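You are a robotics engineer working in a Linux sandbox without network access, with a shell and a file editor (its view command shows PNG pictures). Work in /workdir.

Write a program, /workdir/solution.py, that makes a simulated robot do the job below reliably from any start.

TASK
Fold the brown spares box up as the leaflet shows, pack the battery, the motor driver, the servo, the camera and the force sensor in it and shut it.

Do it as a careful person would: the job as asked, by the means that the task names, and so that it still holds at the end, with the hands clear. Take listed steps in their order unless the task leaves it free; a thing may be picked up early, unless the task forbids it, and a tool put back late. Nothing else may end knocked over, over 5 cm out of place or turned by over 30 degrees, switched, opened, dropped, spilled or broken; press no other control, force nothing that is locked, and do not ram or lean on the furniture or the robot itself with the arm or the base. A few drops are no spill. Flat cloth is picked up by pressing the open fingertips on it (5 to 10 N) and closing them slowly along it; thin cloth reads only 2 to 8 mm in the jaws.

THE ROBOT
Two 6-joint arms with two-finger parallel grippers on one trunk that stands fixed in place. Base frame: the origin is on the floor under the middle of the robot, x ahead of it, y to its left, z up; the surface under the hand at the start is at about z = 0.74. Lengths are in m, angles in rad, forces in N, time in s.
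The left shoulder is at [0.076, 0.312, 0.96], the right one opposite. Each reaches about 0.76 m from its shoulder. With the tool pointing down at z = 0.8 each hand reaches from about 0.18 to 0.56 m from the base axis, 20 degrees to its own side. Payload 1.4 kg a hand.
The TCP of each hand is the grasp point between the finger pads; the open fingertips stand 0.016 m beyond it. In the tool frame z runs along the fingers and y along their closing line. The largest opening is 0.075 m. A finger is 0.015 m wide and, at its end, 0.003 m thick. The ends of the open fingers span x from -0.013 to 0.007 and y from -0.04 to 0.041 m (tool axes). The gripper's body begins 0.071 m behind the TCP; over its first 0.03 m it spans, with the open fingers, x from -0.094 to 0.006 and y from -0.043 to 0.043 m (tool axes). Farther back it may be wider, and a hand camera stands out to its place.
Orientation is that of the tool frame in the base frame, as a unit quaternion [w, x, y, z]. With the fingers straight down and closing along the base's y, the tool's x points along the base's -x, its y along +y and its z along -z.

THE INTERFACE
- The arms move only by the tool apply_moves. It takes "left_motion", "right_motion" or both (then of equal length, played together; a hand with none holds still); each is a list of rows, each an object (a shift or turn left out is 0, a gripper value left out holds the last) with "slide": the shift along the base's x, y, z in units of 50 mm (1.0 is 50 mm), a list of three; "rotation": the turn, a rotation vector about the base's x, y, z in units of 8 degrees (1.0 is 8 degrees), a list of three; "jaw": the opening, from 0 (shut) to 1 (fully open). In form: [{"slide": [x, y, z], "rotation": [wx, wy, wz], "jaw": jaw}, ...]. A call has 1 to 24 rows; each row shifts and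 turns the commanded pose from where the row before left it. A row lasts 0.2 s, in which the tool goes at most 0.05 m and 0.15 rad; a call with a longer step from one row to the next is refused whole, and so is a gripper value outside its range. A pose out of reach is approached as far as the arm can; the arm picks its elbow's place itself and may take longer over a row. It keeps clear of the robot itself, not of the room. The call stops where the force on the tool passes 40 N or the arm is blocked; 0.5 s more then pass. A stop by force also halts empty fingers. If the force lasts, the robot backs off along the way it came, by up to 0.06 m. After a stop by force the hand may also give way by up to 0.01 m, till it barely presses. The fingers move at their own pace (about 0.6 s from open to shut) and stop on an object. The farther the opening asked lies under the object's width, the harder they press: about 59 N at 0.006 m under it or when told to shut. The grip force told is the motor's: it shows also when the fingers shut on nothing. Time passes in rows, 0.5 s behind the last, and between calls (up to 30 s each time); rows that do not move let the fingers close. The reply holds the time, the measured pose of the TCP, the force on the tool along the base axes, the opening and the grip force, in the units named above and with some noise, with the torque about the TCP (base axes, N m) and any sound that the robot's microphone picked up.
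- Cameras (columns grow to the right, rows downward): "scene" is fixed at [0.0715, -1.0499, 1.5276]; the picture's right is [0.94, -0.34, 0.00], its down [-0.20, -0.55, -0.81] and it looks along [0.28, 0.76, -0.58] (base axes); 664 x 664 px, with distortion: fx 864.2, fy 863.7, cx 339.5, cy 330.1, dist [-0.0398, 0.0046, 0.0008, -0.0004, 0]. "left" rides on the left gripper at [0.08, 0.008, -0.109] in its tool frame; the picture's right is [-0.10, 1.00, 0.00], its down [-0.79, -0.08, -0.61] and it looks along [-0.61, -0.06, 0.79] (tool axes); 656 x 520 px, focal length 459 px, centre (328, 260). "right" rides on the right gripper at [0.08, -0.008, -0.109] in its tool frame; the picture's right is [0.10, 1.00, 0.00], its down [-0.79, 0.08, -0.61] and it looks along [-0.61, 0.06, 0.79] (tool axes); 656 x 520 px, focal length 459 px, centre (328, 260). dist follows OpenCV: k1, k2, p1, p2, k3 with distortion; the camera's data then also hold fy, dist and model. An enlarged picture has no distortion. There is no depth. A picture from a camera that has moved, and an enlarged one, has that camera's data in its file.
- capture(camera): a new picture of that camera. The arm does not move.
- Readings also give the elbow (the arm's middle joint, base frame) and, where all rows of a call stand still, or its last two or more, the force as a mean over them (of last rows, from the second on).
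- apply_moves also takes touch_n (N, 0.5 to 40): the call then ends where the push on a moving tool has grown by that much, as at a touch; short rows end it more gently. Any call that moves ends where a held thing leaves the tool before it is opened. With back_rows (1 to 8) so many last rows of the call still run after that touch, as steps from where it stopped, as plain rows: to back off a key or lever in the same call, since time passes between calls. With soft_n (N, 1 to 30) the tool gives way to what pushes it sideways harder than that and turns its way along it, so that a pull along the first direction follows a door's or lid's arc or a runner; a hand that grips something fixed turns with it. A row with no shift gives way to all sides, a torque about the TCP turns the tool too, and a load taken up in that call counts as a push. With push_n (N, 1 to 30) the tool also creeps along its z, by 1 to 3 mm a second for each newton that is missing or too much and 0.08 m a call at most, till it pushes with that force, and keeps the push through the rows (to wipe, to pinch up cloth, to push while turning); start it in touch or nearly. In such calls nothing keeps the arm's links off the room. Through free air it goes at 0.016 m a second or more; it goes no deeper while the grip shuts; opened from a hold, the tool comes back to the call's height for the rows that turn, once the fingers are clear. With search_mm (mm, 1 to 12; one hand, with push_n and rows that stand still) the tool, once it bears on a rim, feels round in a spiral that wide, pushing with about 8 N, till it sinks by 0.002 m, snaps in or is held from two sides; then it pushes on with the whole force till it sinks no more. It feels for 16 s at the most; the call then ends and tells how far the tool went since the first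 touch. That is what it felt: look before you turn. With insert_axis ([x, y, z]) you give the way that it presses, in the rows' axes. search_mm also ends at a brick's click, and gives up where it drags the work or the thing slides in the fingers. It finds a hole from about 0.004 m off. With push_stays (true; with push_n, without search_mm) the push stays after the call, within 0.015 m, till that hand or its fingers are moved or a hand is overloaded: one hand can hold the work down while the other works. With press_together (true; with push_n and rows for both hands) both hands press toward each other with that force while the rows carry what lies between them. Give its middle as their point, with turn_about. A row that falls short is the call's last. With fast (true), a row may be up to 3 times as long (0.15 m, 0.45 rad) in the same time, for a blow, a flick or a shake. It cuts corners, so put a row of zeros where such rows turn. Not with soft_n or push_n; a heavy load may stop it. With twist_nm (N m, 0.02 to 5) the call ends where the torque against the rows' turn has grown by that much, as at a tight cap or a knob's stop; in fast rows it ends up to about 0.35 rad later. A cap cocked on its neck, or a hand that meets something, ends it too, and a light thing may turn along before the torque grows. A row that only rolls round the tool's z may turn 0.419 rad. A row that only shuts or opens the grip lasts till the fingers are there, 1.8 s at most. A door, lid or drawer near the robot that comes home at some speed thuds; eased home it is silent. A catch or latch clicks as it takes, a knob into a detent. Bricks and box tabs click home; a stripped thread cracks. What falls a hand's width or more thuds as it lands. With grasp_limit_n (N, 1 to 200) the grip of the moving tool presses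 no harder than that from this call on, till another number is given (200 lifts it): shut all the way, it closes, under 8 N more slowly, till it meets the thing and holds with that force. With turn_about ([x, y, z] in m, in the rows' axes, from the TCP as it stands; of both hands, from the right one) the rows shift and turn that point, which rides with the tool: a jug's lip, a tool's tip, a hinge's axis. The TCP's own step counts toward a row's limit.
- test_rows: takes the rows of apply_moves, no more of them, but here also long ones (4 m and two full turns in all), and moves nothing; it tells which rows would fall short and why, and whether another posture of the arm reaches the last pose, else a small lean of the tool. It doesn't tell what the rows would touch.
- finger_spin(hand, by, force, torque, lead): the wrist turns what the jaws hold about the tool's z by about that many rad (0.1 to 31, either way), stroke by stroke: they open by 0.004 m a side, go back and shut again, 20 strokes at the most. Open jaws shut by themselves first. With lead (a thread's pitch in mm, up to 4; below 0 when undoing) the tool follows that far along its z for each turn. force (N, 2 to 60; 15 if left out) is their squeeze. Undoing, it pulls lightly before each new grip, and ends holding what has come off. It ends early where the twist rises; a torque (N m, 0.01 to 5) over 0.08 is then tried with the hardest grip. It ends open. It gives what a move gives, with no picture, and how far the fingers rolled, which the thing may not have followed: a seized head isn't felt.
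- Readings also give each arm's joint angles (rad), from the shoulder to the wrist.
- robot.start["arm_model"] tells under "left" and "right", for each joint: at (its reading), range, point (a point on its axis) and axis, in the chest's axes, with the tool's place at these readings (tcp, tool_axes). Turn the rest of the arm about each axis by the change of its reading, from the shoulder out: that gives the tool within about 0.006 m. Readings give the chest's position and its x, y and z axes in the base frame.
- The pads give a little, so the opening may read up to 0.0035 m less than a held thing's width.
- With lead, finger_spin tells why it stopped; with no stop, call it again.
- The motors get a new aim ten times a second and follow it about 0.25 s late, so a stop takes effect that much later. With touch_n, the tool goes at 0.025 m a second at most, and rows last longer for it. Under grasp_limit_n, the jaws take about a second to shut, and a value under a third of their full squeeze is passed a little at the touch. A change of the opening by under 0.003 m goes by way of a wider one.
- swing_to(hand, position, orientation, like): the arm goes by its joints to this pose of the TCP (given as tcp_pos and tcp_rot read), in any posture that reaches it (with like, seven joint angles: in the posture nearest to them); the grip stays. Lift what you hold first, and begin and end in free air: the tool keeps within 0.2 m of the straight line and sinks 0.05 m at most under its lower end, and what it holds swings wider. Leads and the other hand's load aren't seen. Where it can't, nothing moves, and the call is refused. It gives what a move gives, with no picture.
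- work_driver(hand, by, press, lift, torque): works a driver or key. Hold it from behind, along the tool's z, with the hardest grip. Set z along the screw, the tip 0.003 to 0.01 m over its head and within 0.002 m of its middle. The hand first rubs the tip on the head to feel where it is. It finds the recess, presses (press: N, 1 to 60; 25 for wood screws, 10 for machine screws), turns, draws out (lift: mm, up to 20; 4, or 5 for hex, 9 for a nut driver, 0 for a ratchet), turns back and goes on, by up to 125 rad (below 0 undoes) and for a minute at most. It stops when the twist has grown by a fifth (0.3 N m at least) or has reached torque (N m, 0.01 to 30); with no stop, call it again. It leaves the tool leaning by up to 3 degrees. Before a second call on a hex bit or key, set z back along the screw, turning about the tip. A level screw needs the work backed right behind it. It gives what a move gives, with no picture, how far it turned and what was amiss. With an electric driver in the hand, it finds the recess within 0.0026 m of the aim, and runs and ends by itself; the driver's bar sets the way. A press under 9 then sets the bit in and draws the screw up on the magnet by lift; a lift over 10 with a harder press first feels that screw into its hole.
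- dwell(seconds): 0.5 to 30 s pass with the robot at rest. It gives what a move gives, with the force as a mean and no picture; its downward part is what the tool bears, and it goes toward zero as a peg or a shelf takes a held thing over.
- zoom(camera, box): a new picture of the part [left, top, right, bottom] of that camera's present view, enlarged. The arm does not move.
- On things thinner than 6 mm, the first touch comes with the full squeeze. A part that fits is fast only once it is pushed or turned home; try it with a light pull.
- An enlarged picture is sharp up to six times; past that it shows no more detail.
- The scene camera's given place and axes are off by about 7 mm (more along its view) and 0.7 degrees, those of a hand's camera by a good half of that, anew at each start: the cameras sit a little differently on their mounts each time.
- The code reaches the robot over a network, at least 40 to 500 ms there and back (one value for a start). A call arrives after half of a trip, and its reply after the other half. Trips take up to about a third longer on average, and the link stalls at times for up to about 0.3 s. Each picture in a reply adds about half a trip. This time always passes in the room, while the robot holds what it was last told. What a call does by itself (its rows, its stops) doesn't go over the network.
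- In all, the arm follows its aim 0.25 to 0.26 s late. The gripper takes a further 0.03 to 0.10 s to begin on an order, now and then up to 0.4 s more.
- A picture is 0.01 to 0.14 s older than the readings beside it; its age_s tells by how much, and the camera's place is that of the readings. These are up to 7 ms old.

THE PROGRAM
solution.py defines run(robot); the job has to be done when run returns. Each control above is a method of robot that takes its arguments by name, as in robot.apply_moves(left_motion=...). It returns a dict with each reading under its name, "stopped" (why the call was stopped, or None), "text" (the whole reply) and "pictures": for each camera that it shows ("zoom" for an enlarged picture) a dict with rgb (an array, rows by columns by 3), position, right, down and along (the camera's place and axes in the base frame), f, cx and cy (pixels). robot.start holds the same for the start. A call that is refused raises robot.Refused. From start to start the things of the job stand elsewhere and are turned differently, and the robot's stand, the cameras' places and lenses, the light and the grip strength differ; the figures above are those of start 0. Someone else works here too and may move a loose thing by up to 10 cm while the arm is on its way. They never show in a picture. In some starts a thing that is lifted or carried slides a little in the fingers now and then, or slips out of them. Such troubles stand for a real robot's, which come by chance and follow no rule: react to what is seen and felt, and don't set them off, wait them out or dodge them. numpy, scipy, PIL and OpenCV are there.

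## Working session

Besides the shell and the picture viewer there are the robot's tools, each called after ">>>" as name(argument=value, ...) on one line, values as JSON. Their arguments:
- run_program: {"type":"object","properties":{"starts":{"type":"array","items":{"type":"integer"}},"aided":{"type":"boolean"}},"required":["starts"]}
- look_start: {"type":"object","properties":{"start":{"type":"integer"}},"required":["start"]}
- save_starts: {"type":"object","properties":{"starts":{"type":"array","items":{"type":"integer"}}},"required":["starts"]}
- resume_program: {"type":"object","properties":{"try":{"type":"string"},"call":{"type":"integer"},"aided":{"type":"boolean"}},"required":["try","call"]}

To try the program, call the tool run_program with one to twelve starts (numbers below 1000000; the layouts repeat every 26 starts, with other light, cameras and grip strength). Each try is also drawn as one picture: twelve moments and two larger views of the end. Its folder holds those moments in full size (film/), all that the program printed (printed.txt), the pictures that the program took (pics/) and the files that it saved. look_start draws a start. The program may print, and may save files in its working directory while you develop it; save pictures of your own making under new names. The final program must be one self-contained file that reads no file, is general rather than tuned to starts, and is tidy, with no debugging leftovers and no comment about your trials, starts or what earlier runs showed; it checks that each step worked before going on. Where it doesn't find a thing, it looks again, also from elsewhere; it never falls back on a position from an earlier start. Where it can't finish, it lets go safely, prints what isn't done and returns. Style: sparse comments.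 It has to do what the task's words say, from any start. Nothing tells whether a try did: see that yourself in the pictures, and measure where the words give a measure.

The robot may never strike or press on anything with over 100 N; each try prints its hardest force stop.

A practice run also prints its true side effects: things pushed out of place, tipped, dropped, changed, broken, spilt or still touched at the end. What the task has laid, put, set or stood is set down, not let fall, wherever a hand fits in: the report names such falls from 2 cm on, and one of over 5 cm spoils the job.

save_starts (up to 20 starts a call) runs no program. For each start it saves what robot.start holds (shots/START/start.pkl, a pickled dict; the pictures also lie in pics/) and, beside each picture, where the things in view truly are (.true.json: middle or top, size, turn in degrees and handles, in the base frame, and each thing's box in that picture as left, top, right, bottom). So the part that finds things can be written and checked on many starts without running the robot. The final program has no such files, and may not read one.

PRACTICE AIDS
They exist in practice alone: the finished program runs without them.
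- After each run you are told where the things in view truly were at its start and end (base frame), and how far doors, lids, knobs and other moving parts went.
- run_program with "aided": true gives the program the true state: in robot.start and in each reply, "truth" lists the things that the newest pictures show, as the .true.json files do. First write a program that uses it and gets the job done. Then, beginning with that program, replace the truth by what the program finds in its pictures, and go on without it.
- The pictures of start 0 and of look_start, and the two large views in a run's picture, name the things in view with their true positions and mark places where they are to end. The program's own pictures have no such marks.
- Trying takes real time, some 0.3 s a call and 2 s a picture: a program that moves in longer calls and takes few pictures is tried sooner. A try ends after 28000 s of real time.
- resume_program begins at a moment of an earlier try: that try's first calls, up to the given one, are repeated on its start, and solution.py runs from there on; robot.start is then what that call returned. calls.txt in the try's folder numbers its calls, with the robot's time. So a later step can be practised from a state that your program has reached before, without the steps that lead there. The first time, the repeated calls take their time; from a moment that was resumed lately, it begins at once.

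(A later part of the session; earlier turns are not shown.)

```bash
cd /workdir && cat src/d_arm.py src/e_bench.py
```

```text
# The arms. Poses are those of the fingertips' middle, with the tool's axes.

DOWN = ry(180)
TIP = mm(z=16)
LOW = np.array([-148, -88, 28, -88, -88, -118])
HIGH = np.array([148, 118, 175, 88, 88, 118])
STIFFNESS = np.array([250, 230, 190, 19, 19, 11])
SAG = np.array([0.04, 0.1, 0.3])
# Spread of the errors: joint zeros, shoulder place, camera place and turn, sag.
SPREAD = np.r_[[2.0] * 6, [0.008] * 3, [0.004] * 3, [0.008] * 3, 0.7 * SAG]
# Balls (x, y, z, radius) that cover a finger and the rest of the hand.
FINGER_BALLS = np.array([(0, 2, -6, 6), (2, 4, -16, 7), (-13, 2, -16, 6), (0, 6, -30, 9), (-14, 3, -30, 7), (-27, 2, -30, 6), (-2, 9, -46, 12),
                         (-22, 5, -46, 9), (-41, 2, -46, 8), (-4, 11, -68, 15), (-32, 6, -68, 14), (-62, 3, -68, 12)])
HAND_BALLS = np.array([(-20, 25, -105, 25), (-20, -25, -105, 25), (-68, 25, -105, 25), (-68, -25, -105, 25),
                       (-87, 36, -94, 11), (-87, -36, -94, 11), (-44, 0, -145, 33), (-44, 0, -185, 38),
                       (40, 0, -130, 10), (88, 0, -135, 18)])


class Stopped(Failed):
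    pass


class OutOfReach(Failed):
    pass


def links(side, q):
    shoulder = shift(0.06, 0.3 * side, 0.96) @ rz(q[0]) @ shift(0.02) @ ry(q[1])
    elbow = shoulder @ shift(z=0.264) @ ry(q[2] - 90)
    wrist = elbow @ shift(0.245, 0, 0.06) @ ry(q[3])
    cross = wrist @ shift(0.074) @ rz(-q[4])
    return np.array([shoulder, elbow, wrist, cross, cross @ rx(q[5]) @ shift(0.1663, 0, -0.044) @ ry(90)])


def joints(side, tcp):
    w = apply(tcp, (-0.044, 0, -0.1663)) - (0.06, 0.3 * side, 0.96)
    q0 = atand(w[1], w[0])
    local = rz(-q0) @ tcp
    z = local[:3, 2]
    pitch, q4 = atand(-z[2], z[0]), -atand(z[1], np.hypot(z[0], z[2]))
    y = (rz(q4) @ ry(-pitch) @ local)[:3, 1]
    r, h = np.hypot(w[0], w[1]) - 0.02 - 0.074 * cosd(pitch), w[2] + 0.074 * sind(pitch)
    a, b, d = 0.264, np.hypot(0.245, 0.06), np.hypot(r, h)
    q1 = atand(r, h) - np.degrees(np.arccos(np.clip((a * a + d * d - b * b) / (2 * a * d), -1, 1)))
    bend = np.degrees(np.arccos(np.clip((d * d - a * a - b * b) / (2 * a * b), -1, 1)))
    q2 = bend + atand(0.06, 0.245)
    return np.array([q0, q1, q2, pitch - q1 - q2 + 90, q4, atand(y[2], y[1])])


def sag_torques(side, q):
    r = links(side, np.r_[0, q[1:]])[:, 0, 3]
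    places = np.array([(r[0] + r[1]) / 2, (r[1] + r[2]) / 2, r[3] + 0.45 * (r[3] - r[2])])
    return np.array([np.array([12.8, 8.8, 13.9])[i:] @ (places[i:] - r[i]) for i in range(3)])


def apart(balls, others):
    distance = np.linalg.norm(balls[:, None, :3] - others[None, :, :3], axis=2)
    return (distance - balls[:, None, 3] - others[None, :, 3]).min()


class Arm:
    def __init__(self, rig, name):
        self.rig, self.name, self.side = rig, name, 1 if name == "left" else -1
        self.errors, self.bias = np.zeros(len(SPREAD)), np.zeros(3)
        self.load = self.hold = None
        self.mount = inv(self.read()) @ View(rig.robot.start["pictures"][name]).pose
        self.opening = min(75.0, self.width)
        self.restart()

    def restart(self):
        self.sent, self.goal, self.push, self.rows = self.read(), self.pose, np.zeros(3), []

    def resync(self):
        """At rest in free air the reading tells where the command stands, which a stop may have shifted."""
        lag = np.linalg.norm(gap(self.sent, self.read()) * (1, 1, 1, 0.1, 0.1, 0.1))
        if not self.push.any() and np.linalg.norm(self.force) < 12:
            self.sent = blend(self.sent, self.read(), 1 if lag > 0.009 else 0.15)

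    def read(self):
        w, *v = self.rig.readings[f"{self.name}_tcp_rot"]
        return frame(expm(unit(v) * 2 * np.arctan2(np.linalg.norm(v), w)), self.rig.readings[f"{self.name}_tcp_pos"])

    @property
    def pose(self):
        return shift(*self.bias) @ self.true(self.read(), self.errors)

    @property
    def width(self):
        return self.rig.readings[f"{self.name}_grip_width"] * 1000

    @property
    def force(self):
        return np.array(self.rig.readings[f"{self.name}_ft_force"])

    def drift(self, q, errors):
        return errors[:6] + np.r_[0, (SAG + errors[15:]) * sag_torques(self.side, q), 0, 0]

    def true(self, tcp, errors):
        q = joints(self.side, tcp)
        return shift(*errors[6:9]) @ links(self.side, q + self.drift(q, errors))[-1] @ TIP

    def camera(self, errors):
        return inv(TIP) @ nudged(self.mount, errors[9:15])

    def posture(self, pose):
        q = joints(self.side, shift(*-self.errors[6:9] - self.bias) @ pose @ inv(TIP))
        return q - self.drift(q, self.errors)

    def placed(self, q):
        return shift(*self.errors[6:9] + self.bias) @ links(self.side, q + self.drift(q, self.errors))[-1] @ TIP

    def believed(self, pose):
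        return links(self.side, self.posture(pose))[-1] @ TIP

    def slack(self, pose):
        q = self.posture(pose)
        return min((q - LOW).min(), (HIGH - q).min(), (q[2] - LOW[2] - 5) / 2)

    def cargo(self, pose):
        return self.load.balls(pose @ inv(self.hold.frame())) if self.load else np.zeros((0, 4))

    def balls(self, pose, opening=None):
        finger = FINGER_BALLS + (0, (self.opening if opening is None else opening) / 2, 0, 0)
        hand = np.r_[finger, finger * (1, -1, 1, 1), HAND_BALLS] / 1000
        _, elbow, wrist, _, _ = links(self.side, joints(self.side, pose @ inv(TIP)))
        forearm = np.r_[np.linspace(wrist[:3, 3], elbow[:3, 3], 5), [apply(wrist, (0.07, 0, 0.06))]]
        return np.r_[self.cargo(pose), np.c_[apply(pose, hand[:, :3]), hand[:, 3]], np.c_[forearm, [0.042] * 6]]

    def order(self, pose, push):
        """The command that takes the tip to the pose and makes the soft joints push there."""
        q = self.posture(pose)
        if push.any():
            tips = np.array([(links(self.side, q + step)[-1] @ TIP)[:3, 3] for step in np.r_[[[0] * 6], np.eye(6) / 100]])
            q = q + np.degrees((tips[1:] - tips[0]) / np.radians(0.01) @ push / STIFFNESS)
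        q[1] -= max(0, LOW[2] - q[2]) / 2
        return links(self.side, np.clip(q, LOW, HIGH))[-1]

    def to(self, *poses, speed=0.17, push=(0, 0, 0)):
        """Queues an eased motion through the poses; the push (N) builds up on the way to the first."""
        poses = [self.goal, *poses]
        pushes = np.r_[[self.push], np.broadcast_to(push, (len(poses) - 1, 3))]
        steps = np.array([gap(a, b) for a, b in zip(poses, poses[1:])])
        changes = [steps[:, :3] / speed, steps[:, 3:] / 0.66, np.diff(pushes, axis=0) / 60]
        times = np.r_[0, np.cumsum(np.linalg.norm(changes, axis=2).max(0) + 1e-6)]
        pace = np.convolve(np.ones(int(np.ceil(times[-1] / ROW))), np.ones(1 + int(speed / 0.05)))
        for place in np.interp(np.cumsum(pace) / pace.sum() * times[-1], times, np.arange(len(poses))):
            i = min(int(place), len(steps) - 1)
            s = place - i
            self.rows.append((nudged(poses[i], s * steps[i]), (1 - s) * pushes[i] + s * pushes[i + 1], self.opening))
        self.goal, self.push = poses[-1], pushes[-1]
        return self

    def step(self, pose):
        self.goal = pose
        return self.wait(1)

    def land(self, pose):
        return self.to(mm(z=8) @ pose, speed=0.14).to(pose, speed=0.021)

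    def press(self, newtons):
        return self.to(self.goal, speed=0.05, push=(0, 0, -newtons))

    def jaw(self, opening, rows=0):
        self.opening = float(np.clip(opening, 0, 75))
        return self.wait(rows)

    def wait(self, rows):
        self.rows += [(self.goal, self.push, self.opening)] * rows
        return self

    def go(self, **options):
        self.rig.play(**options)
        return self

    def take(self, count):
        rows = []
        for pose, push, opening in self.rows[:count]:
            step = gap(self.sent, self.order(pose, push))
            step /= max(1, np.linalg.norm(step[:3]) / 0.049, np.linalg.norm(step[3:]) / 0.148)
            self.sent = nudged(self.sent, step)
            rows.append({"slide": (step[:3] / 0.05).tolist(), "rotation": (np.degrees(step[3:]) / 8).tolist(), "jaw": opening / 75})
        return rows

    def view(self):
        view = View(self.rig.robot.capture(camera=self.name)["pictures"][self.name])
        view.arm, view.tcp, view.opening = self, view.pose @ inv(self.mount), self.width
        self.aim(view)
        mate = self.rig.other(self)
        view.hide(mate.balls(mate.pose))
        return view

    def aim(self, view):
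        tip = self.true(view.tcp, self.errors)
        view.pose = tip @ self.camera(self.errors)
        view.hide_hand(tip, view.opening)

    def trust(self, view):
        """Takes over where the fitted view says the tip is."""
        bias = gap(self.true(view.tcp, self.errors), view.pose @ inv(self.camera(self.errors)))[:3]
        self.goal, self.bias = shift(*bias - self.bias) @ self.goal, bias

    def tip_pixels(self, view, errors):
        tips = apply(inv(self.camera(errors)), [(0.006, s * (view.opening / 2000 + 0.0019), 0) for s in (-1, 1)])
        return view.centre + view.focal * tips[:, :2] / tips[:, 2:]


class Rig:
    def __init__(self, robot):
        self.robot, self.readings, self.clicks = robot, {}, 0
        self.note(robot.start)
        self.left, self.right = self.arms = Arm(self, "left"), Arm(self, "right")

    def other(self, arm):
        return self.left if arm is self.right else self.right

    def note(self, reply):
        self.readings.update(reply, pictures=None)
        self.clicks += reply.get("text", "").count("click")

    def play(self, **options):
        """Runs what both arms have queued. Card easing in the jaws stops a call, too, but not the motion."""
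        arms = [arm for arm in self.arms if arm.rows or arm.push.any()]
        left = max((len(arm.rows) for arm in arms), default=0)
        for arm in arms:
            arm.wait(left - len(arm.rows))
        while left:
            count = int(np.ceil(left / np.ceil(left / 24)))
            reply = self.robot.apply_moves(**{f"{arm.name}_motion": arm.take(count) for arm in arms}, **options)
            self.note(reply)
            trouble = reply["stopped"] or "hand out of reach" in reply["text"] and "an arm fell short"
            eased = re.search(r"row (\d+).*held thing left", reply["text"])
            if trouble and (self.left.load or self.right.load or not eased):
                for arm in self.arms:
                    arm.restart()
                raise Stopped(trouble)
            count = max(1, int(eased[1])) if eased else count
            left -= count
            for arm in self.arms:
                arm.rows, arm.sent = arm.rows[count:], arm.read() if eased else arm.sent

    def rest(self, seconds):
        self.note(self.robot.dwell(seconds=seconds))

    def calibrate(self, pose, views):
        """Fits the arms' errors to views fitted to the blank at that pose, and returns the corrected pose."""
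        noise = np.diag(np.r_[[0.0006] * 3, [0.002] * 3] ** 2)
        whiten = [np.linalg.inv(np.linalg.cholesky(view.covariance[:6, :6] + noise)) for view in views]

        def unpacked(x):
            return dict(zip(self.arms, x[:-3].reshape(2, -1) * SPREAD)), shift(*x[-3:-1] / 20) @ pose @ rz(10 * x[-1])

        def misses(x):
            errors, box = unpacked(x)
            result = []
            for view, weights in zip(views, whiten):
                arm = view.arm
                result += [*weights @ gap(arm.true(view.tcp, errors[arm]) @ arm.camera(errors[arm]), box @ view.in_box)]
                for seen, due in zip(view.tips, arm.tip_pixels(view, errors[arm])):
                    result += [] if seen is None else [*(seen - due) / 0.7]
            return np.r_[x, 2.5 * np.arcsinh(np.array(result) / 2.5)]

        guess = np.r_[self.left.errors / SPREAD, self.right.errors / SPREAD, np.zeros(3)]
        errors, box = unpacked(least_squares(misses, guess, method="lm", ftol=1e-3).x)
        for arm in self.arms:
            arm.errors, arm.bias = errors[arm], np.zeros(3)
            arm.goal = arm.true(arm.sent, arm.errors)
        return box


# The bench: what is where, how to get about without touching it, and how to look at it.

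BODY = np.array([(-1, -0.4, 0.8), (0.173, 0.4, 0.873)])
LOOKOUTS = [(0.27, 0.3, 0, 0), (0.37, 0.28, -65, 0), (0.42, 0.28, 0, 24), (0.36, 0.28, 80, 0), (0.24, 0.3, 100, 12),
            (0.47, 0.28, 80, 12), (0.47, 0.28, 0, 24), (0.47, 0.2, 0, 24), (0.36, 0.28, -100, 0), (0.24, 0.3, -60, 24)]
PART_GRIP = 30


def off_block(balls, block):
    outside = np.maximum(block[0] - balls[:, :3], balls[:, :3] - block[1])
    return (np.linalg.norm(np.maximum(outside, 0), axis=1) + np.minimum(outside.max(1), 0) - balls[:, 3]).min()


def as_balls(points, radius):
    return np.insert(np.reshape(points, (-1, 3)), 3, radius, axis=1)


def tilted(pose, toward, deg):
    """The pose with the hand leaning about the tip toward a heading."""
    return frame((rz(toward) @ ry(deg) @ rz(-toward) @ pose)[:3, :3], pose[:3, 3])


def height(pose):
    return (pose[2, 3] - TABLE) * 1000


class Sighting:
    """What a fitted view tells about its arm's errors."""

    def __init__(self, view, box):
        self.arm, self.tcp, self.opening, self.covariance = view.arm, view.tcp, view.opening, view.covariance
        self.centre, self.focal, self.in_box = view.centre, view.focal, inv(box.pose) @ view.pose
        self.tips = [view.fingertip(guess) if view.opening > 45 else None for guess in self.arm.tip_pixels(view, self.arm.errors)]


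class Bench:
    def __init__(self, robot):
        self.rig = Rig(robot)
        self.left, self.right = self.arms = self.rig.arms
        self.parts = [kind(name) for name, kind in KINDS.items()]
        self.box, self.edge, self.lost, self.blocks = None, None, False, []

    def clearance(self, arm, pose, opening=None, cloud=None, other=True):
        balls = arm.balls(pose, opening)
        believed = arm.balls(arm.believed(pose), opening)
        gaps = [off_block(believed, BODY), *(off_block(balls, block) for block in self.blocks)]
        gaps += [apart(balls, part.balls()) for part in self.parts if part.lying]
        gaps += [z - radius - TABLE for _, _, z, radius in balls[balls[:, 3] > 0.016]]
        if cloud is not None:
            gaps += [apart(balls, as_balls(cloud, 0.003))]
        if other:
            mate = self.rig.other(arm)
            gaps += [apart(believed, mate.balls(mate.believed(mate.goal))) - 0.02]
        return min(gaps)

    def standing(self, later=()):
        cloud = np.unique(np.r_[self.box.cloud(), self.box.cloud(later)], axis=0)
        return np.r_[cloud[cloud[:, 2] > TABLE + 0.008], [(0, 0, 0)]]

    def possible(self, arm, pose, opening, other=True, cloud=None):
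        other = other and self.rig.other(arm).push.any()
        return arm.slack(pose) > 1.5 and self.clearance(arm, pose, opening, cloud, other) > 0.003

    def over_bench(self, pose, opening):
        return pose[0, 3] - abs(pose[0, 1]) * opening / 2000 > self.edge + 0.025

    def within_reach(self, arm, pose):
        shoulder = atand(0.3 * arm.side - pose[1, 3], 0.06 - pose[0, 3])
        leans = [tilted(pose, shoulder, lean) for lean in (0, 8, 16, -8, 24, -16, 32, 40, 50, 60, 75)]
        return max(leans, key=lambda leaning: min(arm.slack(leaning), 2))

    def route(self, arm, goal):
        """The lowest way to the goal that keeps clear, and by how much it fails to."""
        cloud = self.box.cloud() if self.box else None
        wanted = min(0.014, *(self.clearance(arm, pose, cloud=cloud) - 0.002 for pose in (arm.goal, goal)))
        routes = []
        for floor, outward in [(floor, outward) for outward in (0, 0.06) for floor in (0, 50, 80, 110, 150, 200, 250)]:
            ends = [arm.posture(self.within_reach(arm, mm(z=max(0, floor - height(pose))) @ shift(outward) @ pose))
                    for pose in (arm.goal, goal)]
            steps = 2 + int(np.abs(ends[1] - ends[0]).max() / 6)
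            way = [arm.placed(q) for q in np.linspace(*ends, steps)] + [goal]
            checked = way + [blend(arm.goal, way[0], 0.5), blend(way[-2], goal, 0.5)]
            routes.append((max(0, wanted - min(self.clearance(arm, pose, cloud=cloud) for pose in checked)), way))
            if not routes[-1][0]:
                break
        return min(routes, key=lambda route: route[0])

    def travel(self, arm, goal, *later):
        """Queues the way to the goal. The other hand first makes room for it and for the later poses."""
        lack, way = self.route(arm, goal)
        mate = self.rig.other(arm)
        if not mate.push.any() and min(apart(arm.balls(pose), mate.balls(mate.goal)) for pose in (*way, *later)) < 0.06:
            self.park(mate).go()
            lack, way = self.route(arm, goal)
        if lack > 0.012:
            raise Failed(f"no clear way for the {arm.name} hand")
        return arm.to(*way, speed=0.23)

    def park(self, arm):
        return arm.to(*self.route(arm, on_table(0.3, 0.37 * arm.side) @ mm(z=200) @ DOWN)[1], speed=0.23)

    def scene(self):
        return View(self.rig.robot.capture(camera="scene")["pictures"]["scene"])

    def glance(self, arm):
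        """Ends the queued motion, takes a picture and notes the parts that it shows."""
        self.rig.play()
        arm.resync()
        view = arm.view()
        view.parts = []
        for part in self.parts:
            misfit, pose, size = part.sought(view)
            if misfit < 1.9 and part not in (self.left.load, self.right.load):
                part.pose, part.size, part.lying = pose, size, True
                view.parts.append(part)
        for balls in [part.balls() for part in self.parts if part.lying] + [arm.cargo(arm.pose)]:
            view.hide(balls)
        return view

    def look(self, arm, spread=0.012, swing=4):
        """Also updates the box and the hand's place from the picture."""
        view = self.glance(arm)
        self.lost = not self.box.track(view, spread, swing)
        if not self.lost:
            arm.trust(view)
        return view

    def confirm(self, arm):
        """Looks just before a touch and gives the step up if the box is not where it was planned for."""
        before = self.box.pose
        self.look(arm)
        moved = gap(before, self.box.pose)
        if self.lost or np.linalg.norm(moved[:3]) > 0.018 or abs(moved[5]) > 0.1:
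            self.lost = True
            raise Stopped("the box has moved")

    def vantage(self, arm, point, above, tried, across):
        """Cost and pose of the handiest new place from which the hand's camera shows the point, not looking across."""
        shoulder, now = atand(0.3 * arm.side - point[1], 0.06 - point[0]), arm.posture(arm.goal)
        poses = [(lean, tilted(shift(*point), shoulder, lean) @ rz(yaw) @ mm(-0.9 * above, 0, above) @ DOWN)
                 for yaw in range(0, 360, 20) for lean in (0, 12, 24, 36)]
        costs = [lean + np.abs(arm.posture(pose) - now).max() / 3 + 60 * abs(pose[:3, 0] @ across)
                 + sum(80 * max(0, pose[:3, 0] @ old[:3, 0]) ** 3 for old in tried) for lean, pose in poses]
        cloud = self.box.cloud()
        for i in np.argsort(costs):
            if height(poses[i][1]) > 45 and self.possible(arm, poses[i][1], 75, cloud=cloud + (0, 0, 0.012)):
                return costs[i], poses[i][1]
        return np.inf, None

    def face(self, point, above, tried, across=(0, 0, 0)):
        """Brings a free hand's camera to bear on the point, from another side than those tried."""
        offers = [(*self.vantage(arm, point, above, tried, across), arm) for arm in self.arms if not arm.load]
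        _, pose, arm = min(offers, key=lambda offer: offer[0] + 100 * offer[2].push.any())
        if pose is None:
            raise Failed("no camera can be brought there")
        tried.append(pose)
        self.let_go(arm)
        return self.travel(arm, pose).jaw(75, 1)

    def let_go(self, arm):
        if arm.push.any():
            arm.to(mm(z=40) @ arm.goal).go()

    def measured(self, name="base"):
        """The angle of a crease, after as many looks as it takes to see it."""
        box, tried = self.box, []
        while self.lost or name in box.unseen:
            if len(tried) == 6:
                raise Failed(f"the box's {name} is not to be seen")
            if len(tried) >= 2 and name in box.unseen:
                box.doubt[name] = 30
            if self.lost:
                self.look(self.face(box.middle("base"), 130, tried), *((0.11, 30) if len(tried) > 1 else (0.03, 8)))
            else:
                self.look(self.face(box.middle(name), 75, tried, across=box.hinge(name)[:3, 0] * ("ear" not in name)))
        return box.angle[name]

    def back_off(self):
        self.lost = True
        for _ in range(3):
            for arm in self.arms:
                rise = max(80 - height(arm.goal), 25 * (height(arm.goal) < 125))
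                arm.jaw(0 if arm.load else arm.width + 12, 1).to(self.within_reach(arm, mm(z=rise) @ arm.goal), speed=0.1)
            with contextlib.suppress(Stopped):
                self.rig.play()
                break
        for arm in self.arms:
            arm.resync()
            if arm.load and arm.width < 12:
                arm.load.pose, arm.load = on_table(*arm.pose[:2, 3]), None
            arm.wait(1).go(grasp_limit_n=PART_GRIP if arm.load else 200)

    def overlook(self, x, y, yaw, lean):
        for arm in self.arms:
            pose = tilted(on_table(x, y * arm.side, yaw * arm.side) @ mm(z=215) @ DOWN, 180, lean)
            lack, way = self.route(arm.jaw(0 if arm.load else 75), self.within_reach(arm, pose))
            if lack < 0.01 and self.possible(arm, way[-1], 75):
                arm.to(*way, speed=0.23)
        return [self.glance(arm) for arm in self.arms]

    def search(self, parts):
        for lookout in LOOKOUTS[2:] + LOOKOUTS[:2]:
            if not all(part.lying for part in parts):
                self.overlook(*lookout)
        for part in parts:
            if not part.lying:
                raise Failed(f"the {part.name} is not to be seen")

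    def survey(self):
        views = [View(self.rig.robot.start["pictures"]["scene"]), *self.overlook(*LOOKOUTS[0])]
        for lookout in LOOKOUTS[1:]:
            views += self.overlook(*lookout)
            score, pose = find_blank(views)
            if score > 0.5:
                break
        else:
            raise Failed("the blank is not to be seen")
        self.box = Box(pose)
        x, y, _ = apply(pose, (0, 0.07, 0))
        for ahead, z, yaw, lean, opening in ((-0.06, 90, 0, -10, 75), (0, 120, 75, 12, 52), (0, 110, -75, -5, 75)):
            for arm in self.arms:
                place = on_table(np.clip(x, 0.39, 0.45) + ahead, np.clip(y, -0.05, 0.08) + 0.15 * arm.side - 0.03 * sind(yaw))
                arm.jaw(opening).to(self.within_reach(arm, place @ mm(z=z) @ rx(lean) @ rz(yaw) @ DOWN), speed=0.23)
            views += [self.glance(arm) for arm in self.arms]
        self.calibrate(views[1:])
        for part in self.parts:
            part.pose = None
            misfit, pose, size = min((part.sought(view) for view in views[1:]), key=lambda match: match[0])
            part.lying = misfit < 1.9
            if part.lying:
                part.pose, part.size = pose, size
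        self.search(self.parts)
        nearest = min(part.pose[0, 3] for part in self.parts)
        self.edge = near_edge(views[1:], min(nearest - 0.01, x)) or min(nearest - 0.04, self.box.cloud()[:, 0].min() + 0.025)

    def calibrate(self, views):
        for spread, swing, camera, reaches in ((0.06, 12, (0.015, 4), (25, 25, 15, 10, 6, 4, 3, 3)),
                                               (0.02, 3, (0.015, 4), (15, 10, 6, 4, 3, 3))):
            pose, good = self.box.pose, []
            for view in views:
                self.box.pose = pose
                view.arm.aim(view)
                self.box.fit(view, spread, swing, camera, reaches)
                due, found = self.box.fit(view, 1e-4, 0.01, camera, (3,))
                if found.sum() > max(60, 0.8 * due.sum()):
                    good.append(Sighting(view, self.box))
            if min(sum(view.arm is arm for view in good) for arm in self.arms) < 1:
                raise Failed("the blank's edges are not to be seen")
            self.box.pose = self.rig.calibrate(pose, good)
        for view in views:
            view.free[3:-3, 3:-3] = True
            view.arm.aim(view)
```

```bash
cd /workdir && ls runs | tail -30 && for s in 0 1 2; do echo == $s; grep -a "^Q\|STOPPED\|REACH" runs/076_start$s/log.txt | head -60 | cut -c1-90; done
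```

```text
074_start0
074_start1
074_start10
074_start11
074_start2
074_start3
074_start5
074_start6
074_start8
074_start9
075_start0
075_start10
075_start11
075_start12
075_start4
075_start5
075_start6
075_start7
075_start8
075_start9
076_start0
076_start1
076_start10
076_start11
076_start2
076_start3
076_start5
076_start6
076_start8
076_start9
== 0
Q pry left side 25 22 0
Q bite a=0 r-1.6 w62.3 g11 F2,20 cop-11 heel-11,0.5 box0
Q roll a=16 r37.0 w41.4 g0 F3,13 cop-17 heel-2,1.9 box-1
Q rest 16 a=16 r0.1 w75.1 g0 F-2,0 cop20 heel4,35.9 box-1
Q crease left side 8 16 25 42
Q land a=16 r-1.2 w75.0 g0 F2,17 cop-9 heel-23,1.6 box0
Q roll 82 55 a=64 r43.1 w52.1 g2 F0,14 cop-31 heel-18,2.8 box-5
Q rest 31 a=31 r-0.1 w75.0 g0 F-0,0 cop-4 heel-12,73.8 box-9
Q crease left side 5 31 30 42
Q land a=31 r0.0 w74.7 g0 F4,20 cop-42 heel-29,0.9 box0
Q roll 110 40 a=69 r45.4 w43.6 g1 F1,9 cop-21 heel-17,3.7 box-12
Q over 147 a=87 r43.9 w17.9 g23 F-5,26 cop-15 heel-11,22.3 box-13
Q rest 46 a=46 r0.1 w74.9 g0 F-2,0 cop16 heel-4,75.4 box-13
Q crease left side 8 46 38 42
Q land a=46 r2.8 w74.6 g0 F4,22 cop-40 heel-38,2.0 box0
Q roll 114 43 a=108 r43.1 w42.8 g1 F-4,19 cop-24 heel-34,2.9 box1
Q over 147 a=131 r40.5 w20.2 g0 F-4,12 cop-3 heel-30,3.6 box2
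Q rest 70 a=71 r0.3 w75.3 g0 F-2,-1 cop12 heel-25,72.5 box2
Q crease left side 8 70 55 42
Q land a=71 r5.8 w74.8 g0 F3,16 cop-44 heel-54,2.1 box0
Q roll 114 56 a=123 r42.0 w45.6 g0 F-2,14 cop-35 heel-52,3.1 box1
Q over 148 a=135 r39.7 w26.6 g2 F-1,10 cop11 heel-43,3.4 box1
Q rest 76 a=77 r0.5 w74.9 g0 F-2,-2 cop4 heel-39,73.2 box0
Q crease left side 8 72 57 42
Q land a=77 r5.7 w74.8 g0 F3,19 cop-41 heel-56,1.3 box0
Q roll 114 57 a=124 r41.7 w49.0 g0 F-1,16 cop-35 heel-55,2.3 box1
Q over 149 a=138 r39.9 w28.3 g3 F-2,10 cop18 heel-45,3.2 box2
Q rest 78 a=81 r0.4 w74.8 g0 F-3,-1 cop6 heel-41,75.4 box1
Q pry right side 23 30 0
Q bite a=0 r-3.0 w64.1 g13 F-0,21 cop-12 heel-17,-0.9 box0
Q roll a=41 r37.2 w39.0 g19 F1,15 cop-41 heel-4,3.4 box-5
STOPPED stopped in row 2 (left hand): the force on the tool passed its limit at 40 N (the 
Q crease right side 5 13 25 42
Q land a=15 r-2.3 w74.7 g0 F5,20 cop-43 heel-30,-1.3 box0
Q roll 79 57 a=29 r43.3 w55.0 g0 F-5,19 cop-31 heel-22,-0.2 box0
Q rest 27 a=29 r6.2 w74.1 g0 F1,0 cop3 heel-18,68.5 box0
Q crease right side 6.5 27 29 42
Q land a=29 r-2.0 w73.7 g0 F1,18 cop-34 heel-32,-0.6 box0
Q roll 102 45 a=79 r44.4 w48.1 g2 F3,12 cop-10 heel-23,0.9 box-3
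Q over 147 a=80 r44.3 w21.1 g35 F-4,26 cop-16 heel-14,15.7 box-12
Q rest 34 a=37 r6.1 w74.8 g0 F-7,-1 cop42 heel-12,68.2 box-13
Q crease right side 6.5 34 32 42
Q land a=37 r-0.3 w74.7 g0 F2,18 cop-37 heel-36,-2.1 box0
Q roll 114 39 a=95 r44.8 w45.6 g5 F2,13 cop-4 heel-26,1.3 box1
Q over 147 a=131 r39.9 w17.3 g0 F2,11 cop5 heel-26,-0.5 box0
Q rest 69 a=72 r6.5 w75.2 g0 F1,0 cop9 heel-21,70.6 box0
Q crease right side 6.5 69 54 42
Q land a=72 r5.4 w74.6 g0 F0,19 cop-36 heel-57,-0.2 box0
Q roll 114 55 a=126 r41.8 w45.3 g0 F-6,17 cop-32 heel-53,1.6 box2
Q over 148 a=122 r45.5 w28.0 g1 F2,3 cop-1 heel-38,12.7 box-2
Q rest 74 a=75 r3.9 w75.0 g0 F-2,-2 cop9 heel-41,63.6 box-2
Q crease right side 6.5 72 57 42
Q land a=75 r5.6 w74.7 g0 F4,17 cop-44 heel-57,0.8 box0
Q roll 114 57 a=122 r42.0 w49.1 g0 F-3,13 cop-37 heel-55,2.5 box2
Q over 149 a=142 r39.1 w28.8 g4 F2,10 cop21 heel-50,2.6 box1
Q rest 81 a=83 r0.4 w75.0 g0 F-7,0 cop36 heel-44,77.5 box0
Q pry inner wall 21 16 0
Q bite a=-0 r-2.9 w65.4 g12 F1,21 cop-11 heel-17,-0.4 box0
Q roll a=-1 r35.1 w48.2 g0 F-2,18 cop-33 heel-15,-0.2 box1
Q rest -0 a=-1 r0.3 w75.1 g0 F-1,-1 cop15 heel-10,37.8 box2
== 1
Q pry left side 21 16 0
Q bite a=0 r-1.7 w62.2 g6 F3,24 cop-6 heel-11,1.0 box0
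Q roll a=17 r36.9 w45.9 g0 F2,14 cop-25 heel-7,2.3 box-0
Q rest 17 a=17 r0.6 w75.0 g0 F-3,-1 cop5 heel-1,35.9 box-0
Q crease left side 5 17 26 37
Q land a=17 r-1.3 w74.4 g0 F0,21 cop7 heel-24,1.9 box0
Q roll 76 58 a=46 r38.4 w47.9 g2 F2,13 cop-32 heel-14,3.6 box-10
Q rest 28 a=28 r0.1 w75.0 g0 F-2,-1 cop9 heel-8,75.4 box-10
Q crease left side 8 28 29 37
Q land a=28 r-0.1 w74.7 g0 F1,21 cop-34 heel-28,0.5 box0
Q roll 95 49 a=74 r39.1 w48.5 g2 F-0,12 cop-22 heel-21,2.4 box-5
Q over 142 a=78 r39.7 w21.7 g29 F-5,24 cop-13 heel-14,18.3 box-14
Q rest 39 a=37 r-19.9 w74.9 g0 F-3,-2 cop13 heel-6,88.4 box-16
Q crease left side 6.5 39 34 42
Q land a=37 r2.1 w74.8 g0 F2,16 cop-31 heel-32,0.6 box0
Q roll 114 40 a=68 r45.1 w41.8 g4 F8,13 cop-41 heel-22,2.7 box-18
Q rest 80 a=29 r0.2 w74.5 g0 F-2,-1 cop16 heel-27,69.5 box-37
Q crease left side 8 27 29 37
Q land a=29 r-0.5 w74.1 g0 F3,22 cop-35 heel-26,-0.6 box0
Q roll 93 50 a=65 r39.4 w40.8 g4 F1,9 cop-16 heel-13,2.5 box-12
Q rest 26 a=26 r-0.1 w74.9 g0 F-4,0 cop32 heel-7,70.7 box-22
Q crease left side 6.5 26 28 37
Q land a=26 r-1.0 w74.4 g0 F4,25 cop-35 heel-27,-0.0 box0
Q roll 91 51 a=70 r39.9 w45.9 g3 F1,14 cop-20 heel-16,1.7 box-7
Q rest 76 a=25 r0.0 w74.7 g0 F-3,-2 cop18 heel-21,71.0 box-37
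Q crease left side 8 24 28 37
Q land a=26 r-1.2 w74.8 g0 F2,20 cop-35 heel-26,0.0 box0
Q roll 89 52 a=74 r38.9 w47.8 g2 F-2,14 cop-22 heel-18,2.0 box-4
Q rest 25 a=25 r0.2 w74.7 g0 F-4,-1 cop19 heel-13,69.7 box-26
Q crease left side 6.5 25 28 37
Q land a=26 r-1.2 w74.7 g0 F3,23 cop-35 heel-27,0.7 box0
Q roll 90 51 a=72 r39.2 w47.5 g3 F-2,15 cop-24 heel-18,2.2 box-4
Q rest 24 a=25 r-0.4 w74.6 g0 F-1,-1 cop-2 heel-6,69.5 box-19
Q crease left side 6.5 24 28 37
Q land a=25 r-1.1 w74.5 g0 F3,18 cop-33 heel-28,2.7 box0
Q roll 88 52 a=63 r39.0 w46.3 g2 F-6,9 cop-21 heel-18,5.1 box-9
Q over 142 a=69 r38.2 w22.7 g33 F-4,22 cop-20 heel-20,20.4 box-23
Q rest 23 a=24 r0.0 w74.8 g0 F-3,-1 cop22 heel-15,71.6 box-27
Q crease left side 5 23 27 37
Q land a=25 r-0.9 w74.7 g0 F3,20 cop-34 heel-26,1.1 box0
Q roll 87 53 a=70 r39.0 w47.8 g2 F0,14 cop-28 heel-17,2.9 box-4
Q rest 37 a=36 r0.1 w74.7 g0 F3,-0 cop-11 heel-13,75.5 box-8
== 2
Q pry left side 21 22 0
Q bite a=1 r-4.2 w69.5 g15 F7,22 cop-60 heel-21,-0.4 box0
Q roll a=52 r36.6 w51.8 g5 F-1,20 cop-34 heel-13,1.2 box-3
Q rest 18 a=18 r0.3 w74.6 g0 F-2,0 cop20 heel-7,37.1 box-8
Q crease left side 5 18 26 32
Q land a=18 r-0.4 w74.6 g0 F4,23 cop-40 heel-24,1.4 box0
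Q roll 71 59 a=49 r33.6 w50.4 g1 F-0,12 cop-34 heel-15,1.9 box-6
Q rest 25 a=26 r0.6 w74.6 g0 F-3,-1 cop15 heel-8,74.2 box-6
Q crease left side 6.5 25 28 32
Q land a=26 r-0.9 w74.4 g0 F3,18 cop-37 heel-25,1.8 box0
Q roll 81 55 a=66 r33.6 w49.9 g2 F-1,14 cop-27 heel-19,1.9 box-5
Q rest 33 a=33 r0.5 w75.0 g0 F-4,-1 cop19 heel-13,76.1 box-7
Q crease left side 8 33 31 27
Q land a=33 r0.8 w74.9 g0 F2,18 cop-38 heel-30,0.2 box0
Q roll 83 55 a=70 r28.3 w48.9 g4 F-4,12 cop-30 heel-22,0.6 box-5
Q rest 35 a=35 r-6.5 w75.1 g0 F-4,0 cop32 heel-17,80.5 box-8
Q crease left side 8 35 32 32
Q land a=35 r1.1 w74.6 g0 F2,17 cop-42 heel-30,0.5 box0
Q roll 97 48 a=72 r34.0 w47.5 g2 F1,12 cop-20 heel-22,0.6 box-6
Q over 142 a=74 r33.2 w23.7 g24 F-3,21 cop-21 heel-16,13.4 box-17
Q rest 30 a=29 r-20.0 w74.5 g0 F2,0 cop-9 heel-8,87.3 box-19
Q crease left side 8 30 30 32
Q land a=29 r0.5 w74.3 g0 F5,19 cop-42 heel-28,1.9 box0
Q roll 88 52 a=71 r33.9 w46.4 g4 F-4,14 cop-27 heel-20,2.0 box-6
Q rest 40 a=39 r0.2 w75.1 g0 F-3,-1 cop14 heel-15,76.9 box-6
Q crease left side 8 40 35 32
Q land a=39 r2.2 w74.8 g0 F2,16 cop-42 heel-33,-0.4 box0
Q roll 104 45 a=66 r34.7 w40.5 g0 F-2,9 cop-20 heel-22,0.2 box-17
Q over 147 a=78 r30.1 w21.7 g12 F-2,22 cop-20 heel-19,12.3 box-18
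Q rest 44 a=41 r-19.9 w74.7 g0 F-3,-1 cop13 heel-12,87.4 box-23
Q crease left side 8 44 37 32
Q land a=41 r2.9 w74.1 g0 F1,18 cop-40 heel-34,0.3 box0
Q roll 104 46 a=92 r33.7 w40.3 g0 F-3,4 cop-72 heel-26,1.2 box-4
Q over 147 a=93 r28.9 w21.7 g0 F-2,10 cop-12 heel-22,0.7 box-16
Q rest 53 a=51 r0.5 w74.9 g0 F-4,-1 cop22 heel-18,76.3 box-16
Q crease left side 8 52 42 32
Q land a=51 r4.5 w74.4 g0 F2,20 cop-42 heel-40,-0.4 box0
Q roll 104 51 a=108 r32.4 w42.6 g1 F1,16 cop-28 heel-37,-0.5 box1
Q over 147 a=119 r27.8 w25.5 g3 F0,14 cop-4 heel-33,-0.2 box-1
Q rest 64 a=65 r0.3 w75.0 g0 F-4,-0 cop20 heel-28,76.7 box-1
Q crease left side 8 64 51 32
Q land a=65 r6.7 w74.9 g0 F4,17 cop-44 heel-48,1.4 box0
Q roll 104 58 a=110 r32.6 w49.5 g0 F-7,14 cop-14 heel-46,1.9 box1
Q over 148 a=134 r27.9 w29.3 g1 F-2,10 cop11 heel-41,2.2 box1
Q rest 76 a=76 r0.5 w75.0 g0 F-3,-1 cop17 heel-36,75.9 box0
```

```bash
cd /workdir && sed -n 1,75p src/c_box.py && cat tools/series.py && cat exp/rec.py && cat sl lg
```

```text
# The blank, in mm from the middle of its base, y toward the lid.

class Panel:
    def __init__(self, name, parent, hinge, facing, outline):
        self.name, self.parent = name, parent
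        self.hinge = mm(*hinge) @ rz(facing)
        self.outline = np.array(outline, float)
        if cv2.contourArea(self.outline.astype(np.float32), oriented=True) < 0:
            self.outline = self.outline[::-1]
        self.width = ((self.outline - hinge) @ self.hinge[:2, 0]).max()


def symmetric(*half):
    return list(half) + [(-x, y) for x, y in half[::-1]]


def cut_blank():
    panels = [
        Panel("base", None, (0, 0), 0, symmetric((91.5, -86.5), (91.5, 86.5))),
        Panel("front wall", "base", (0, -86.5), -90, symmetric((93, -134.5), (93, -92), (91.5, -86.5))),
        Panel("wall top", "front wall", (0, -134.5), -90, symmetric((89, -141.4), (89, -134.5))),
        Panel("inner wall", "wall top", (0, -141.4), -90,
              symmetric((33, -187.5), (35, -190.5), (67, -190.5), (68.5, -187.5), (86.3, -187.5), (89, -141.4))),
        Panel("back wall", "base", (0, 86.5), 90, symmetric((91.5, 86.5), (91.5, 134.5))),
        Panel("lid", "back wall", (0, 134.5), 90, symmetric((87.3, 134.5), (87.3, 297.7))),
        Panel("flap", "lid", (0, 297.7), 90, symmetric((82, 297.7), (70.5, 337.5))),
    ]
    for side, s in (("right", 1), ("left", -1)):
        for name, parent, (x, y), facing, outline in (
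            ("side", "base", (91.5, 0), 90 - 90 * s, [(91.5, -83.3), (139.5, -83.3), (139.5, 83.3), (91.5, 83.3)]),
            ("front ear", f"{side} side", (116, -83.3), -90,
             [(95, -83.3), (95, -143.3), (128, -143.3), (137.6, -123.7), (137.6, -83.3)]),
            ("back ear", f"{side} side", (116, 83.3), 90,
             [(95, 83.3), (137.6, 83.3), (137.6, 119), (128, 138.5), (95, 138.5)]),
            ("wing", "lid", (87.3, 230), 90 - 90 * s,
             [(87.3, 141), (95, 142.3), (102, 147.5), (110, 157), (118, 168), (127, 185), (127, 275.5), (87.3, 291)]),
        ):
            panels.append(Panel(f"{side} {name}", parent, (s * x, y), facing, np.array(outline) * (s, 1)))
    return {panel.name: panel for panel in panels}


PANELS = cut_blank()
PANELS["inner wall"].width -= 3
NAMES = list(PANELS)
SLOTS = [np.array([(x, -82.6), (x, -77.6), (x + 37, -77.6), (x + 37, -82.6)]) for x in (-69, 32)]
SHEET_CORNER, SHEET_SCALE = np.array([-150, -200]), 4


def draw_sheet():
    sheet = np.full((550 * SHEET_SCALE, 300 * SHEET_SCALE), 255, np.uint8)
    for number, outline in [*enumerate(panel.outline for panel in PANELS.values()), *((255, slot) for slot in SLOTS)]:
        corners = np.round(((outline - SHEET_CORNER) * SHEET_SCALE - 0.5) * 8).astype(np.int32)
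        cv2.fillPoly(sheet, [corners], number, shift=3)
    return sheet


SHEET = draw_sheet()


def panel_at(flat):
    cell = np.clip((flat[..., :2] * 1000 - SHEET_CORNER) * SHEET_SCALE, 0, np.array(SHEET.shape[::-1]) - 1).astype(int)
    return SHEET[cell[..., 1], cell[..., 0]]


def trace_rims():
    rows = []
    for number, outline in [*enumerate(panel.outline for panel in PANELS.values()), *((0, slot) for slot in SLOTS)]:
        for a, b in zip(outline, np.roll(outline, -1, axis=0)):
            count = int(np.linalg.norm(b - a) / 4.5)
            dx, dy = unit(b - a)
            rows += [(number, *(a + (b - a) * (i + 0.5) / count) / 1000, 0, dy, -dx, 0) for i in range(count)]
    rows = np.array(rows)
    return rows[:, 0].astype(int), rows[:, 1:4], rows[:, 4:]


import sys; sys.path.insert(0,'tools')
from dev import *
d,a,b=sys.argv[1],int(sys.argv[2]),int(sys.argv[3])
L=pickle.load(open(f'runs/{d}/log.pkl','rb'))
for name in sys.argv[4:]:
    out=[];last=None;li=None
    for i in range(a,min(b,len(L))):
        v=[t['now'] for t in L[i][2].get('truth',[]) if 'now' in t and tname(t['name'])==name]
        if v:
            if last is None or abs(v[0]-last)>0.55: out.append((f'(..{li})' if li and li<i-1 else '')+f"{i}:{v[0]:.0f}");last=v[0]
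            li=i
    print(name,*out)


import pickle as _pk, builtins as _bi, traceback as _tb
np.set_printoptions(precision=2,suppress=True,linewidth=200)
_LOG=open('log.txt','w')
def print(*a,**k):
    _bi.print(*a,**k,file=_LOG); _LOG.flush()
def _f(v): return ','.join(f'{x:.0f}' for x in v)
def _tn(n): return n[17:].replace('lid wing','wing').replace('lid flap','flap')
def _ab(n): return n if ' ' not in n else ''.join(w[0] for w in n.split())
class Rec:
    def __init__(s,robot):
        s._r=robot; s.start=robot.start; s.Refused=robot.Refused; s.log=[]; s.n=0; s.ang={}; s.shown={}; s.box=None; s._add('start',{},robot.start)
    def _add(s,name,kw,r):
        d={k:v for k,v in r.items() if k!='pictures'}
        d['pictures']={c:{k:v for k,v in p.items() if k!='rgb'} for c,p in r.get('pictures',{}).items()}
        s.log.append((name,kw,d)); s.reply=r
        s.fresh=[_tn(t['name']) for t in r.get('truth',[])]
        for t in r.get('truth',[]):
            if 'now' in t and t['name'].startswith('brown'): s.ang[_tn(t['name'])]=t['now']
            if t['name']=='brown spares box': s.box=t
        if name in('apply_moves','dwell'):
            ex=[l for l in r['text'].split('\n') if not l.startswith(('left_','right_','chest','t:','left joints','right joints','stops so far'))]
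            if ex: print('   !!',s.n,ex)
    def news(s):
        o=[f"box {_f(np.r_[np.array(s.box['centre'][:2])*1e3,s.box['yaw']])}"+(f"/tilt{s.box['tilt']}" if s.box['tilt'] else '')] if s.box else []
        for k,v in s.ang.items():
            if abs(v-s.shown.get(k,0))>0.9: s.shown[k]=v;o.append(f'{_ab(k)}={v:.0f}')
        return ' '.join(o)
    def __getattr__(s,name):
        f=getattr(s._r,name)
        def g(**kw):
            r=f(**kw); s.n+=1; s._add(name,kw,r); return r
        return g
_play=Rig.play
def _p(s,**k):
    arms=[a for a in s.arms if a.rows]
    try: _play(s,**k)
    finally:
        B=inv(_BOX[0].pose) if _BOX else np.eye(4)
        print(f"#{s.robot.n} t{s.readings['t']:.0f}",*[f"{a.name[0]} {_f((B@a.goal)[:3,3]*1e3)} d {_f((B@a.pose-B@a.goal)[:3,3]*1e3)} F {_f(B[:3,:3]@a.force)} w{a.width:.1f}"+(f' LIM{a.slack(a.goal):.0f}' if a.slack(a.goal)<0 else '') for a in arms],'|',s.robot.news())
        if _BENCH:
            f=_io.BytesIO();_P(f).dump(_BENCH[0]);_STATES[s.robot.n]=f.getvalue()
Rig.play=_p
import io as _io, base64 as _b64
_STATES={};_BENCH=[]
class _P(_pk.Pickler):
    def persistent_id(s,o):
        if isinstance(o,Rec): return 'robot'
        if isinstance(o,type) and globals().get(o.__name__) is o and o.__module__==Rig.__module__: return o.__name__
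class _U(_pk.Unpickler):
    def persistent_load(s,k): return _ROB[0] if k=='robot' else globals()[k]
_binit=Bench.__init__
def _bi2(s,r): _binit(s,r);_BENCH[:]=[s]
Bench.__init__=_bi2
def resumed(robot):
    global TAG
    B=[(a,c,_U(_io.BytesIO(_b64.b64decode(s))).load()) for a,c,s in _SAVED]
    TAG,c,b=min(B,key=lambda e:sum(np.abs(np.subtract(e[2].rig.readings[k],robot.start[k])).sum() for k in('left_tcp_pos','right_tcp_pos')))
    _BENCH[:]=[b];_BOX[:]=[b.box];robot.n=c;b.rig.readings=dict(robot.start);print('resumed',TAG)
    return b
_FITS=[];_BOX=[];_ROB=[]
_fit=Box.fit
def _ft(s,view,*a,**k):
    un=[n for n in NAMES if s.doubt[n]>2.5]; p0=view.pose
    pre=(s.pose,dict(s.angle),dict(s.doubt))
    due,found=_fit(s,view,*a,**k);_BOX[:]=[s];R=_ROB[0]
    if len(a)<3:
        _FITS.append(dict(n=R.n,i=len(R.log)-1,pre=pre,cam0=p0,args=a,post=(s.pose,dict(s.angle),dict(s.doubt)),cam=view.pose,free=np.packbits(view.free),truth=dict(R.ang),fresh=R.fresh,box=R.box))
    if len(a)<3: print(f"  #{R.n} fit {found.sum():.0f}/{due.sum():.0f} box {_f(s.pose[:2,3]*1e3)},{heading(s.pose):.1f} cam {_f(gap(p0,view.pose)*1e3)}",*[f"{_ab(n)}={s.angle[n]:.0f}~{s.doubt[n]:.0f}"+(f"({R.ang[n]:.0f})" if n in R.fresh else '') for n in NAMES[1:] if n in un or n in R.fresh and not (s.locked and n in FRONT) and abs(s.angle[n]-R.ang[n])>4])
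    return due,found
Box.fit=_ft
_conf=Bench.confirm
def _cf(s,arm):
    _conf(s,arm)
    if globals().get('WATCH'): s.scene()
Bench.confirm=_cf
_run=run
def run(robot):
    R=Rec(robot);_ROB[:]=[R]
    try: _run(R)
    except Exception:
        print(_tb.format_exc())
    finally: _pk.dump(R.log,open('log.pkl','wb'));_pk.dump(_STATES,open('states.pkl','wb'));_pk.dump(_FITS,open('fits.pkl','wb'))
_play2=Rig.play
def _p2(s,**k):
    if s.readings['t']>globals().get('TMAX',1e9): raise SystemError('time cap')
    _play2(s,**k)
Rig.play=_p2
#!/bin/bash
# sl RUN fromline toline
sed -n "$2,$3p" runs/$1/log.txt | tac | awk '!(/ fit / && $1==p){print} {p=(/ fit /?$1:"")}' | tac | grep -av ',200 d\|^#[0-9]* t[0-9]* |' | sed 's/ (the readings.*//; s/; the commanded.*//; s/ cam [-0-9,]*//; s/stopped in //; s/the force on the tool//' | awk '{b=""; if(match($0,/\| box [-0-9,]*/)){b=substr($0,RSTART,RLENGTH); if(b==pb) sub(/\| box [-0-9,]*/,"|"); pb=b}; print}' | cut -c1-${W:-150}
#!/bin/bash
# lg RUN [from] [to]
d=$(ls -d runs/${1} 2>/dev/null || ls -d runs/${1}* | tail -1)
tac $d/log.txt | awk '!(/ fit / && $1==p){print} {p=(/ fit /?$1:"")}' | tac | awk -v a=${2:-0} -v b=${3:-9999} '{if($1~/^#/) n=substr($1,2)+0} n>=a&&n<=b' | grep -av ',200 d\|^#[0-9]* t[0-9]* |' | sed 's/ (the readings.*//; s/; the commanded.*//; s/ cam [-0-9,]*//' | cut -c1-${W:-160}
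```

```bash
cd /workdir && grep -a -h -A2 "^Q pry" runs/076_start*/log.txt >/dev/null; for s in 0 1 2 3 5 6 8 9 10 11; do grep -a "^Q" runs/076_start$s/log.txt | grep -A2 "^Q pry" | grep -v "^--" | awk -v s=$s '/^Q pry/{printf "\n%s %s %s %s %s %s:", s,$3,$4,$5,$6,$7} /^Q bite/{printf " %s %s %s %s %s", $5,$6,$7,$8,$9} /^Q roll/{printf " -> %s %s", $3,$5}'; done; echo
```

```text
0 left side 25 22 0: w62.3 g11 F2,20 cop-11 heel-11,0.5 -> a=16 w41.4
0 right side 23 30 0: w64.1 g13 F-0,21 cop-12 heel-17,-0.9 -> a=41 w39.0
0 inner wall 21 16 0: w65.4 g12 F1,21 cop-11 heel-17,-0.4 -> a=-1 w48.2
0 inner wall 21 22 0: w65.0 g11 F0,20 cop-8 heel-17,0.2 -> a=-1 w50.0
0 inner wall 25 22 8: w68.1 g10 F2,24 cop-17 heel-18,-0.9 -> a=12 w54.7
0 right wing 23 30 0: w67.4 g9 F2,22 cop-30 heel-30,-2.1 -> a=2 w58.6
0 right wing 23 30 2: w64.3 g10 F4,19 cop-21 heel-26,-2.1 -> a=44 w30.1
0 left wing 25 22 0: w63.3 g9 F3,27 cop-23 heel-21,-1.2 -> a=61 w51.4
1 left side 21 16 0: w62.2 g6 F3,24 cop-6 heel-11,1.0 -> a=17 w45.9
2 left side 21 22 0: w69.5 g15 F7,22 cop-60 heel-21,-0.4 -> a=52 w51.8
3 left side 25 22 0: w71.0 g15 F9,26 cop-70 heel-21,-1.2 -> a=20 w36.3
3 right side 23 30 0: w64.3 g11 F5,18 cop-28 heel-16,-2.3 -> a=42 w38.6
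3 inner wall 25 22 0: w65.4 g12 F0,24 cop-4 heel-16,-0.3 -> a=-0 w33.5
3 inner wall 23 30 0: w65.1 g11 F3,20 cop-10 heel-16,0.2 -> a=36 w35.6
3 inner wall 23 30 7: w65.1 g10 F2,22 cop-5 heel-16,-0.7 -> a=51 w35.3
5 right side 21 16 0: w65.0 g11 F5,19 cop-36 heel-13,-0.6 -> a=15 w41.6
5 left side 25 22 0: w64.0 g14 F3,20 cop-19 heel-17,-2.4 -> a=14 w35.7
5 inner wall 25 22 0: w63.2 g6 F1,21 cop-6 heel-15,0.2 -> a=-1 w39.5
5 inner wall 25 22 3: w66.2 g11 F2,22 cop-6 heel-16,-0.5 -> a=-0 w41.5
5 inner wall 23 30 7: w64.9 g9 F1,23 cop3 heel-16,-0.6 -> a=34 w38.1
5 left wing 23 30 0: w62.8 g12 F-1,21 cop-5 heel-25,-2.3 -> a=45 w32.4
5 right wing 23 30 0: w66.4 g14 F4,24 cop-31 heel-23,-1.7 -> a=4 w27.2
5 right wing 21 16 6: w65.1 g13 F1,20 cop-9 heel-21,-0.9 -> a=56 w48.0
6 left side 25 22 0: w61.4 g9 F3,16 cop-13 heel-9,-1.9 -> a=12 w35.5
8 left side 21 22 0: w61.7 g8 F1,24 cop-1 heel-12,0.8 -> a=11 w36.7
8 right side 25 22 0: w62.1 g10 F1,22 cop-8 heel-17,-4.7 -> a=3 w36.0
8 right side 21 16 3: w64.9 g8 F4,17 cop-11 heel-17,-2.4 -> a=46 w49.7
8 inner wall 21 16 0: w64.5 g12 F1,19 cop-11 heel-16,-0.4 -> a=-1 w45.9
8 inner wall 21 22 0: w63.5 g8 F1,20 cop1 heel-16,0.6 -> a=5 w34.1
8 inner wall 21 22 4: w65.7 g12 F2,20 cop-10 heel-18,0.3 -> a=41 w36.2
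9 left side 25 22 0: w63.5 g8 F2,25 cop-7 heel-13,-0.6 -> a=13 w37.8
9 right side 21 22 0: w68.5 g13 F5,21 cop-37 heel-20,-2.9 -> a=21 w36.7
9 inner wall 23 30 0: w65.4 g12 F2,23 cop-8 heel-17,0.2 -> a=1 w32.8
9 inner wall 21 16 0: w66.3 g12 F3,23 cop-18 heel-16,0.3 -> a=33 w51.0
10 left side 23 30 0: w58.9 g11 F4,25 cop-15 heel-10,0.6 -> a=42 w38.6
10 right side 25 22 0: w62.6 g12 F5,19 cop-34 heel-16,-2.2 -> a=42 w39.0
11 left side 23 30 0: w68.8 g14 F5,23 cop-44 heel-21,-1.2 -> a=47 w39.5
11 right side 21 22 0: w64.9 g14 F4,19 cop-26 heel-17,-2.8 -> a=43 w40.5
11 inner wall 21 16 0: w63.8 g10 F-0,18 cop-3 heel-17,-1.1 -> a=-1 w33.7
11 inner wall 21 16 1: w59.7 g12 F4,21 cop-16 heel-14,-1.2 -> a=-1 w36.0
11 inner wall 21 16 1: w63.3 g12 F-1,18 cop-8 heel-16,-1.1 -> a=-1 w33.0
11 inner wall 21 16 2: w62.6 g9 F5,19 cop-32 heel-17,-1.1 -> a=-1 w42.7
11 inner wall 21 16 2: w62.4 g10 F1,19 cop-15 heel-15,-0.7 -> a=-1 w33.2
11 inner wall 21 16 2: w61.3 g5 F0,21 cop3 heel-15,-0.6 -> a=15 w51.8
11 inner wall 21 16 10: w61.7 g8 F2,21 cop-15 heel-15,0.5 -> a=16 w47.3
11 inner wall 21 16 13: w63.3 g5 F-0,20 cop-4 heel-16,0.1 -> a=17 w47.3
11 right wing 23 30 0: w67.2 g9 F1,19 cop-20 heel-27,-2.7 -> a=43 w31.8
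11 left wing 23 30 0: w67.2 g10 F3,25 cop-36 heel-26,-1.4 -> a=7 w27.2
```

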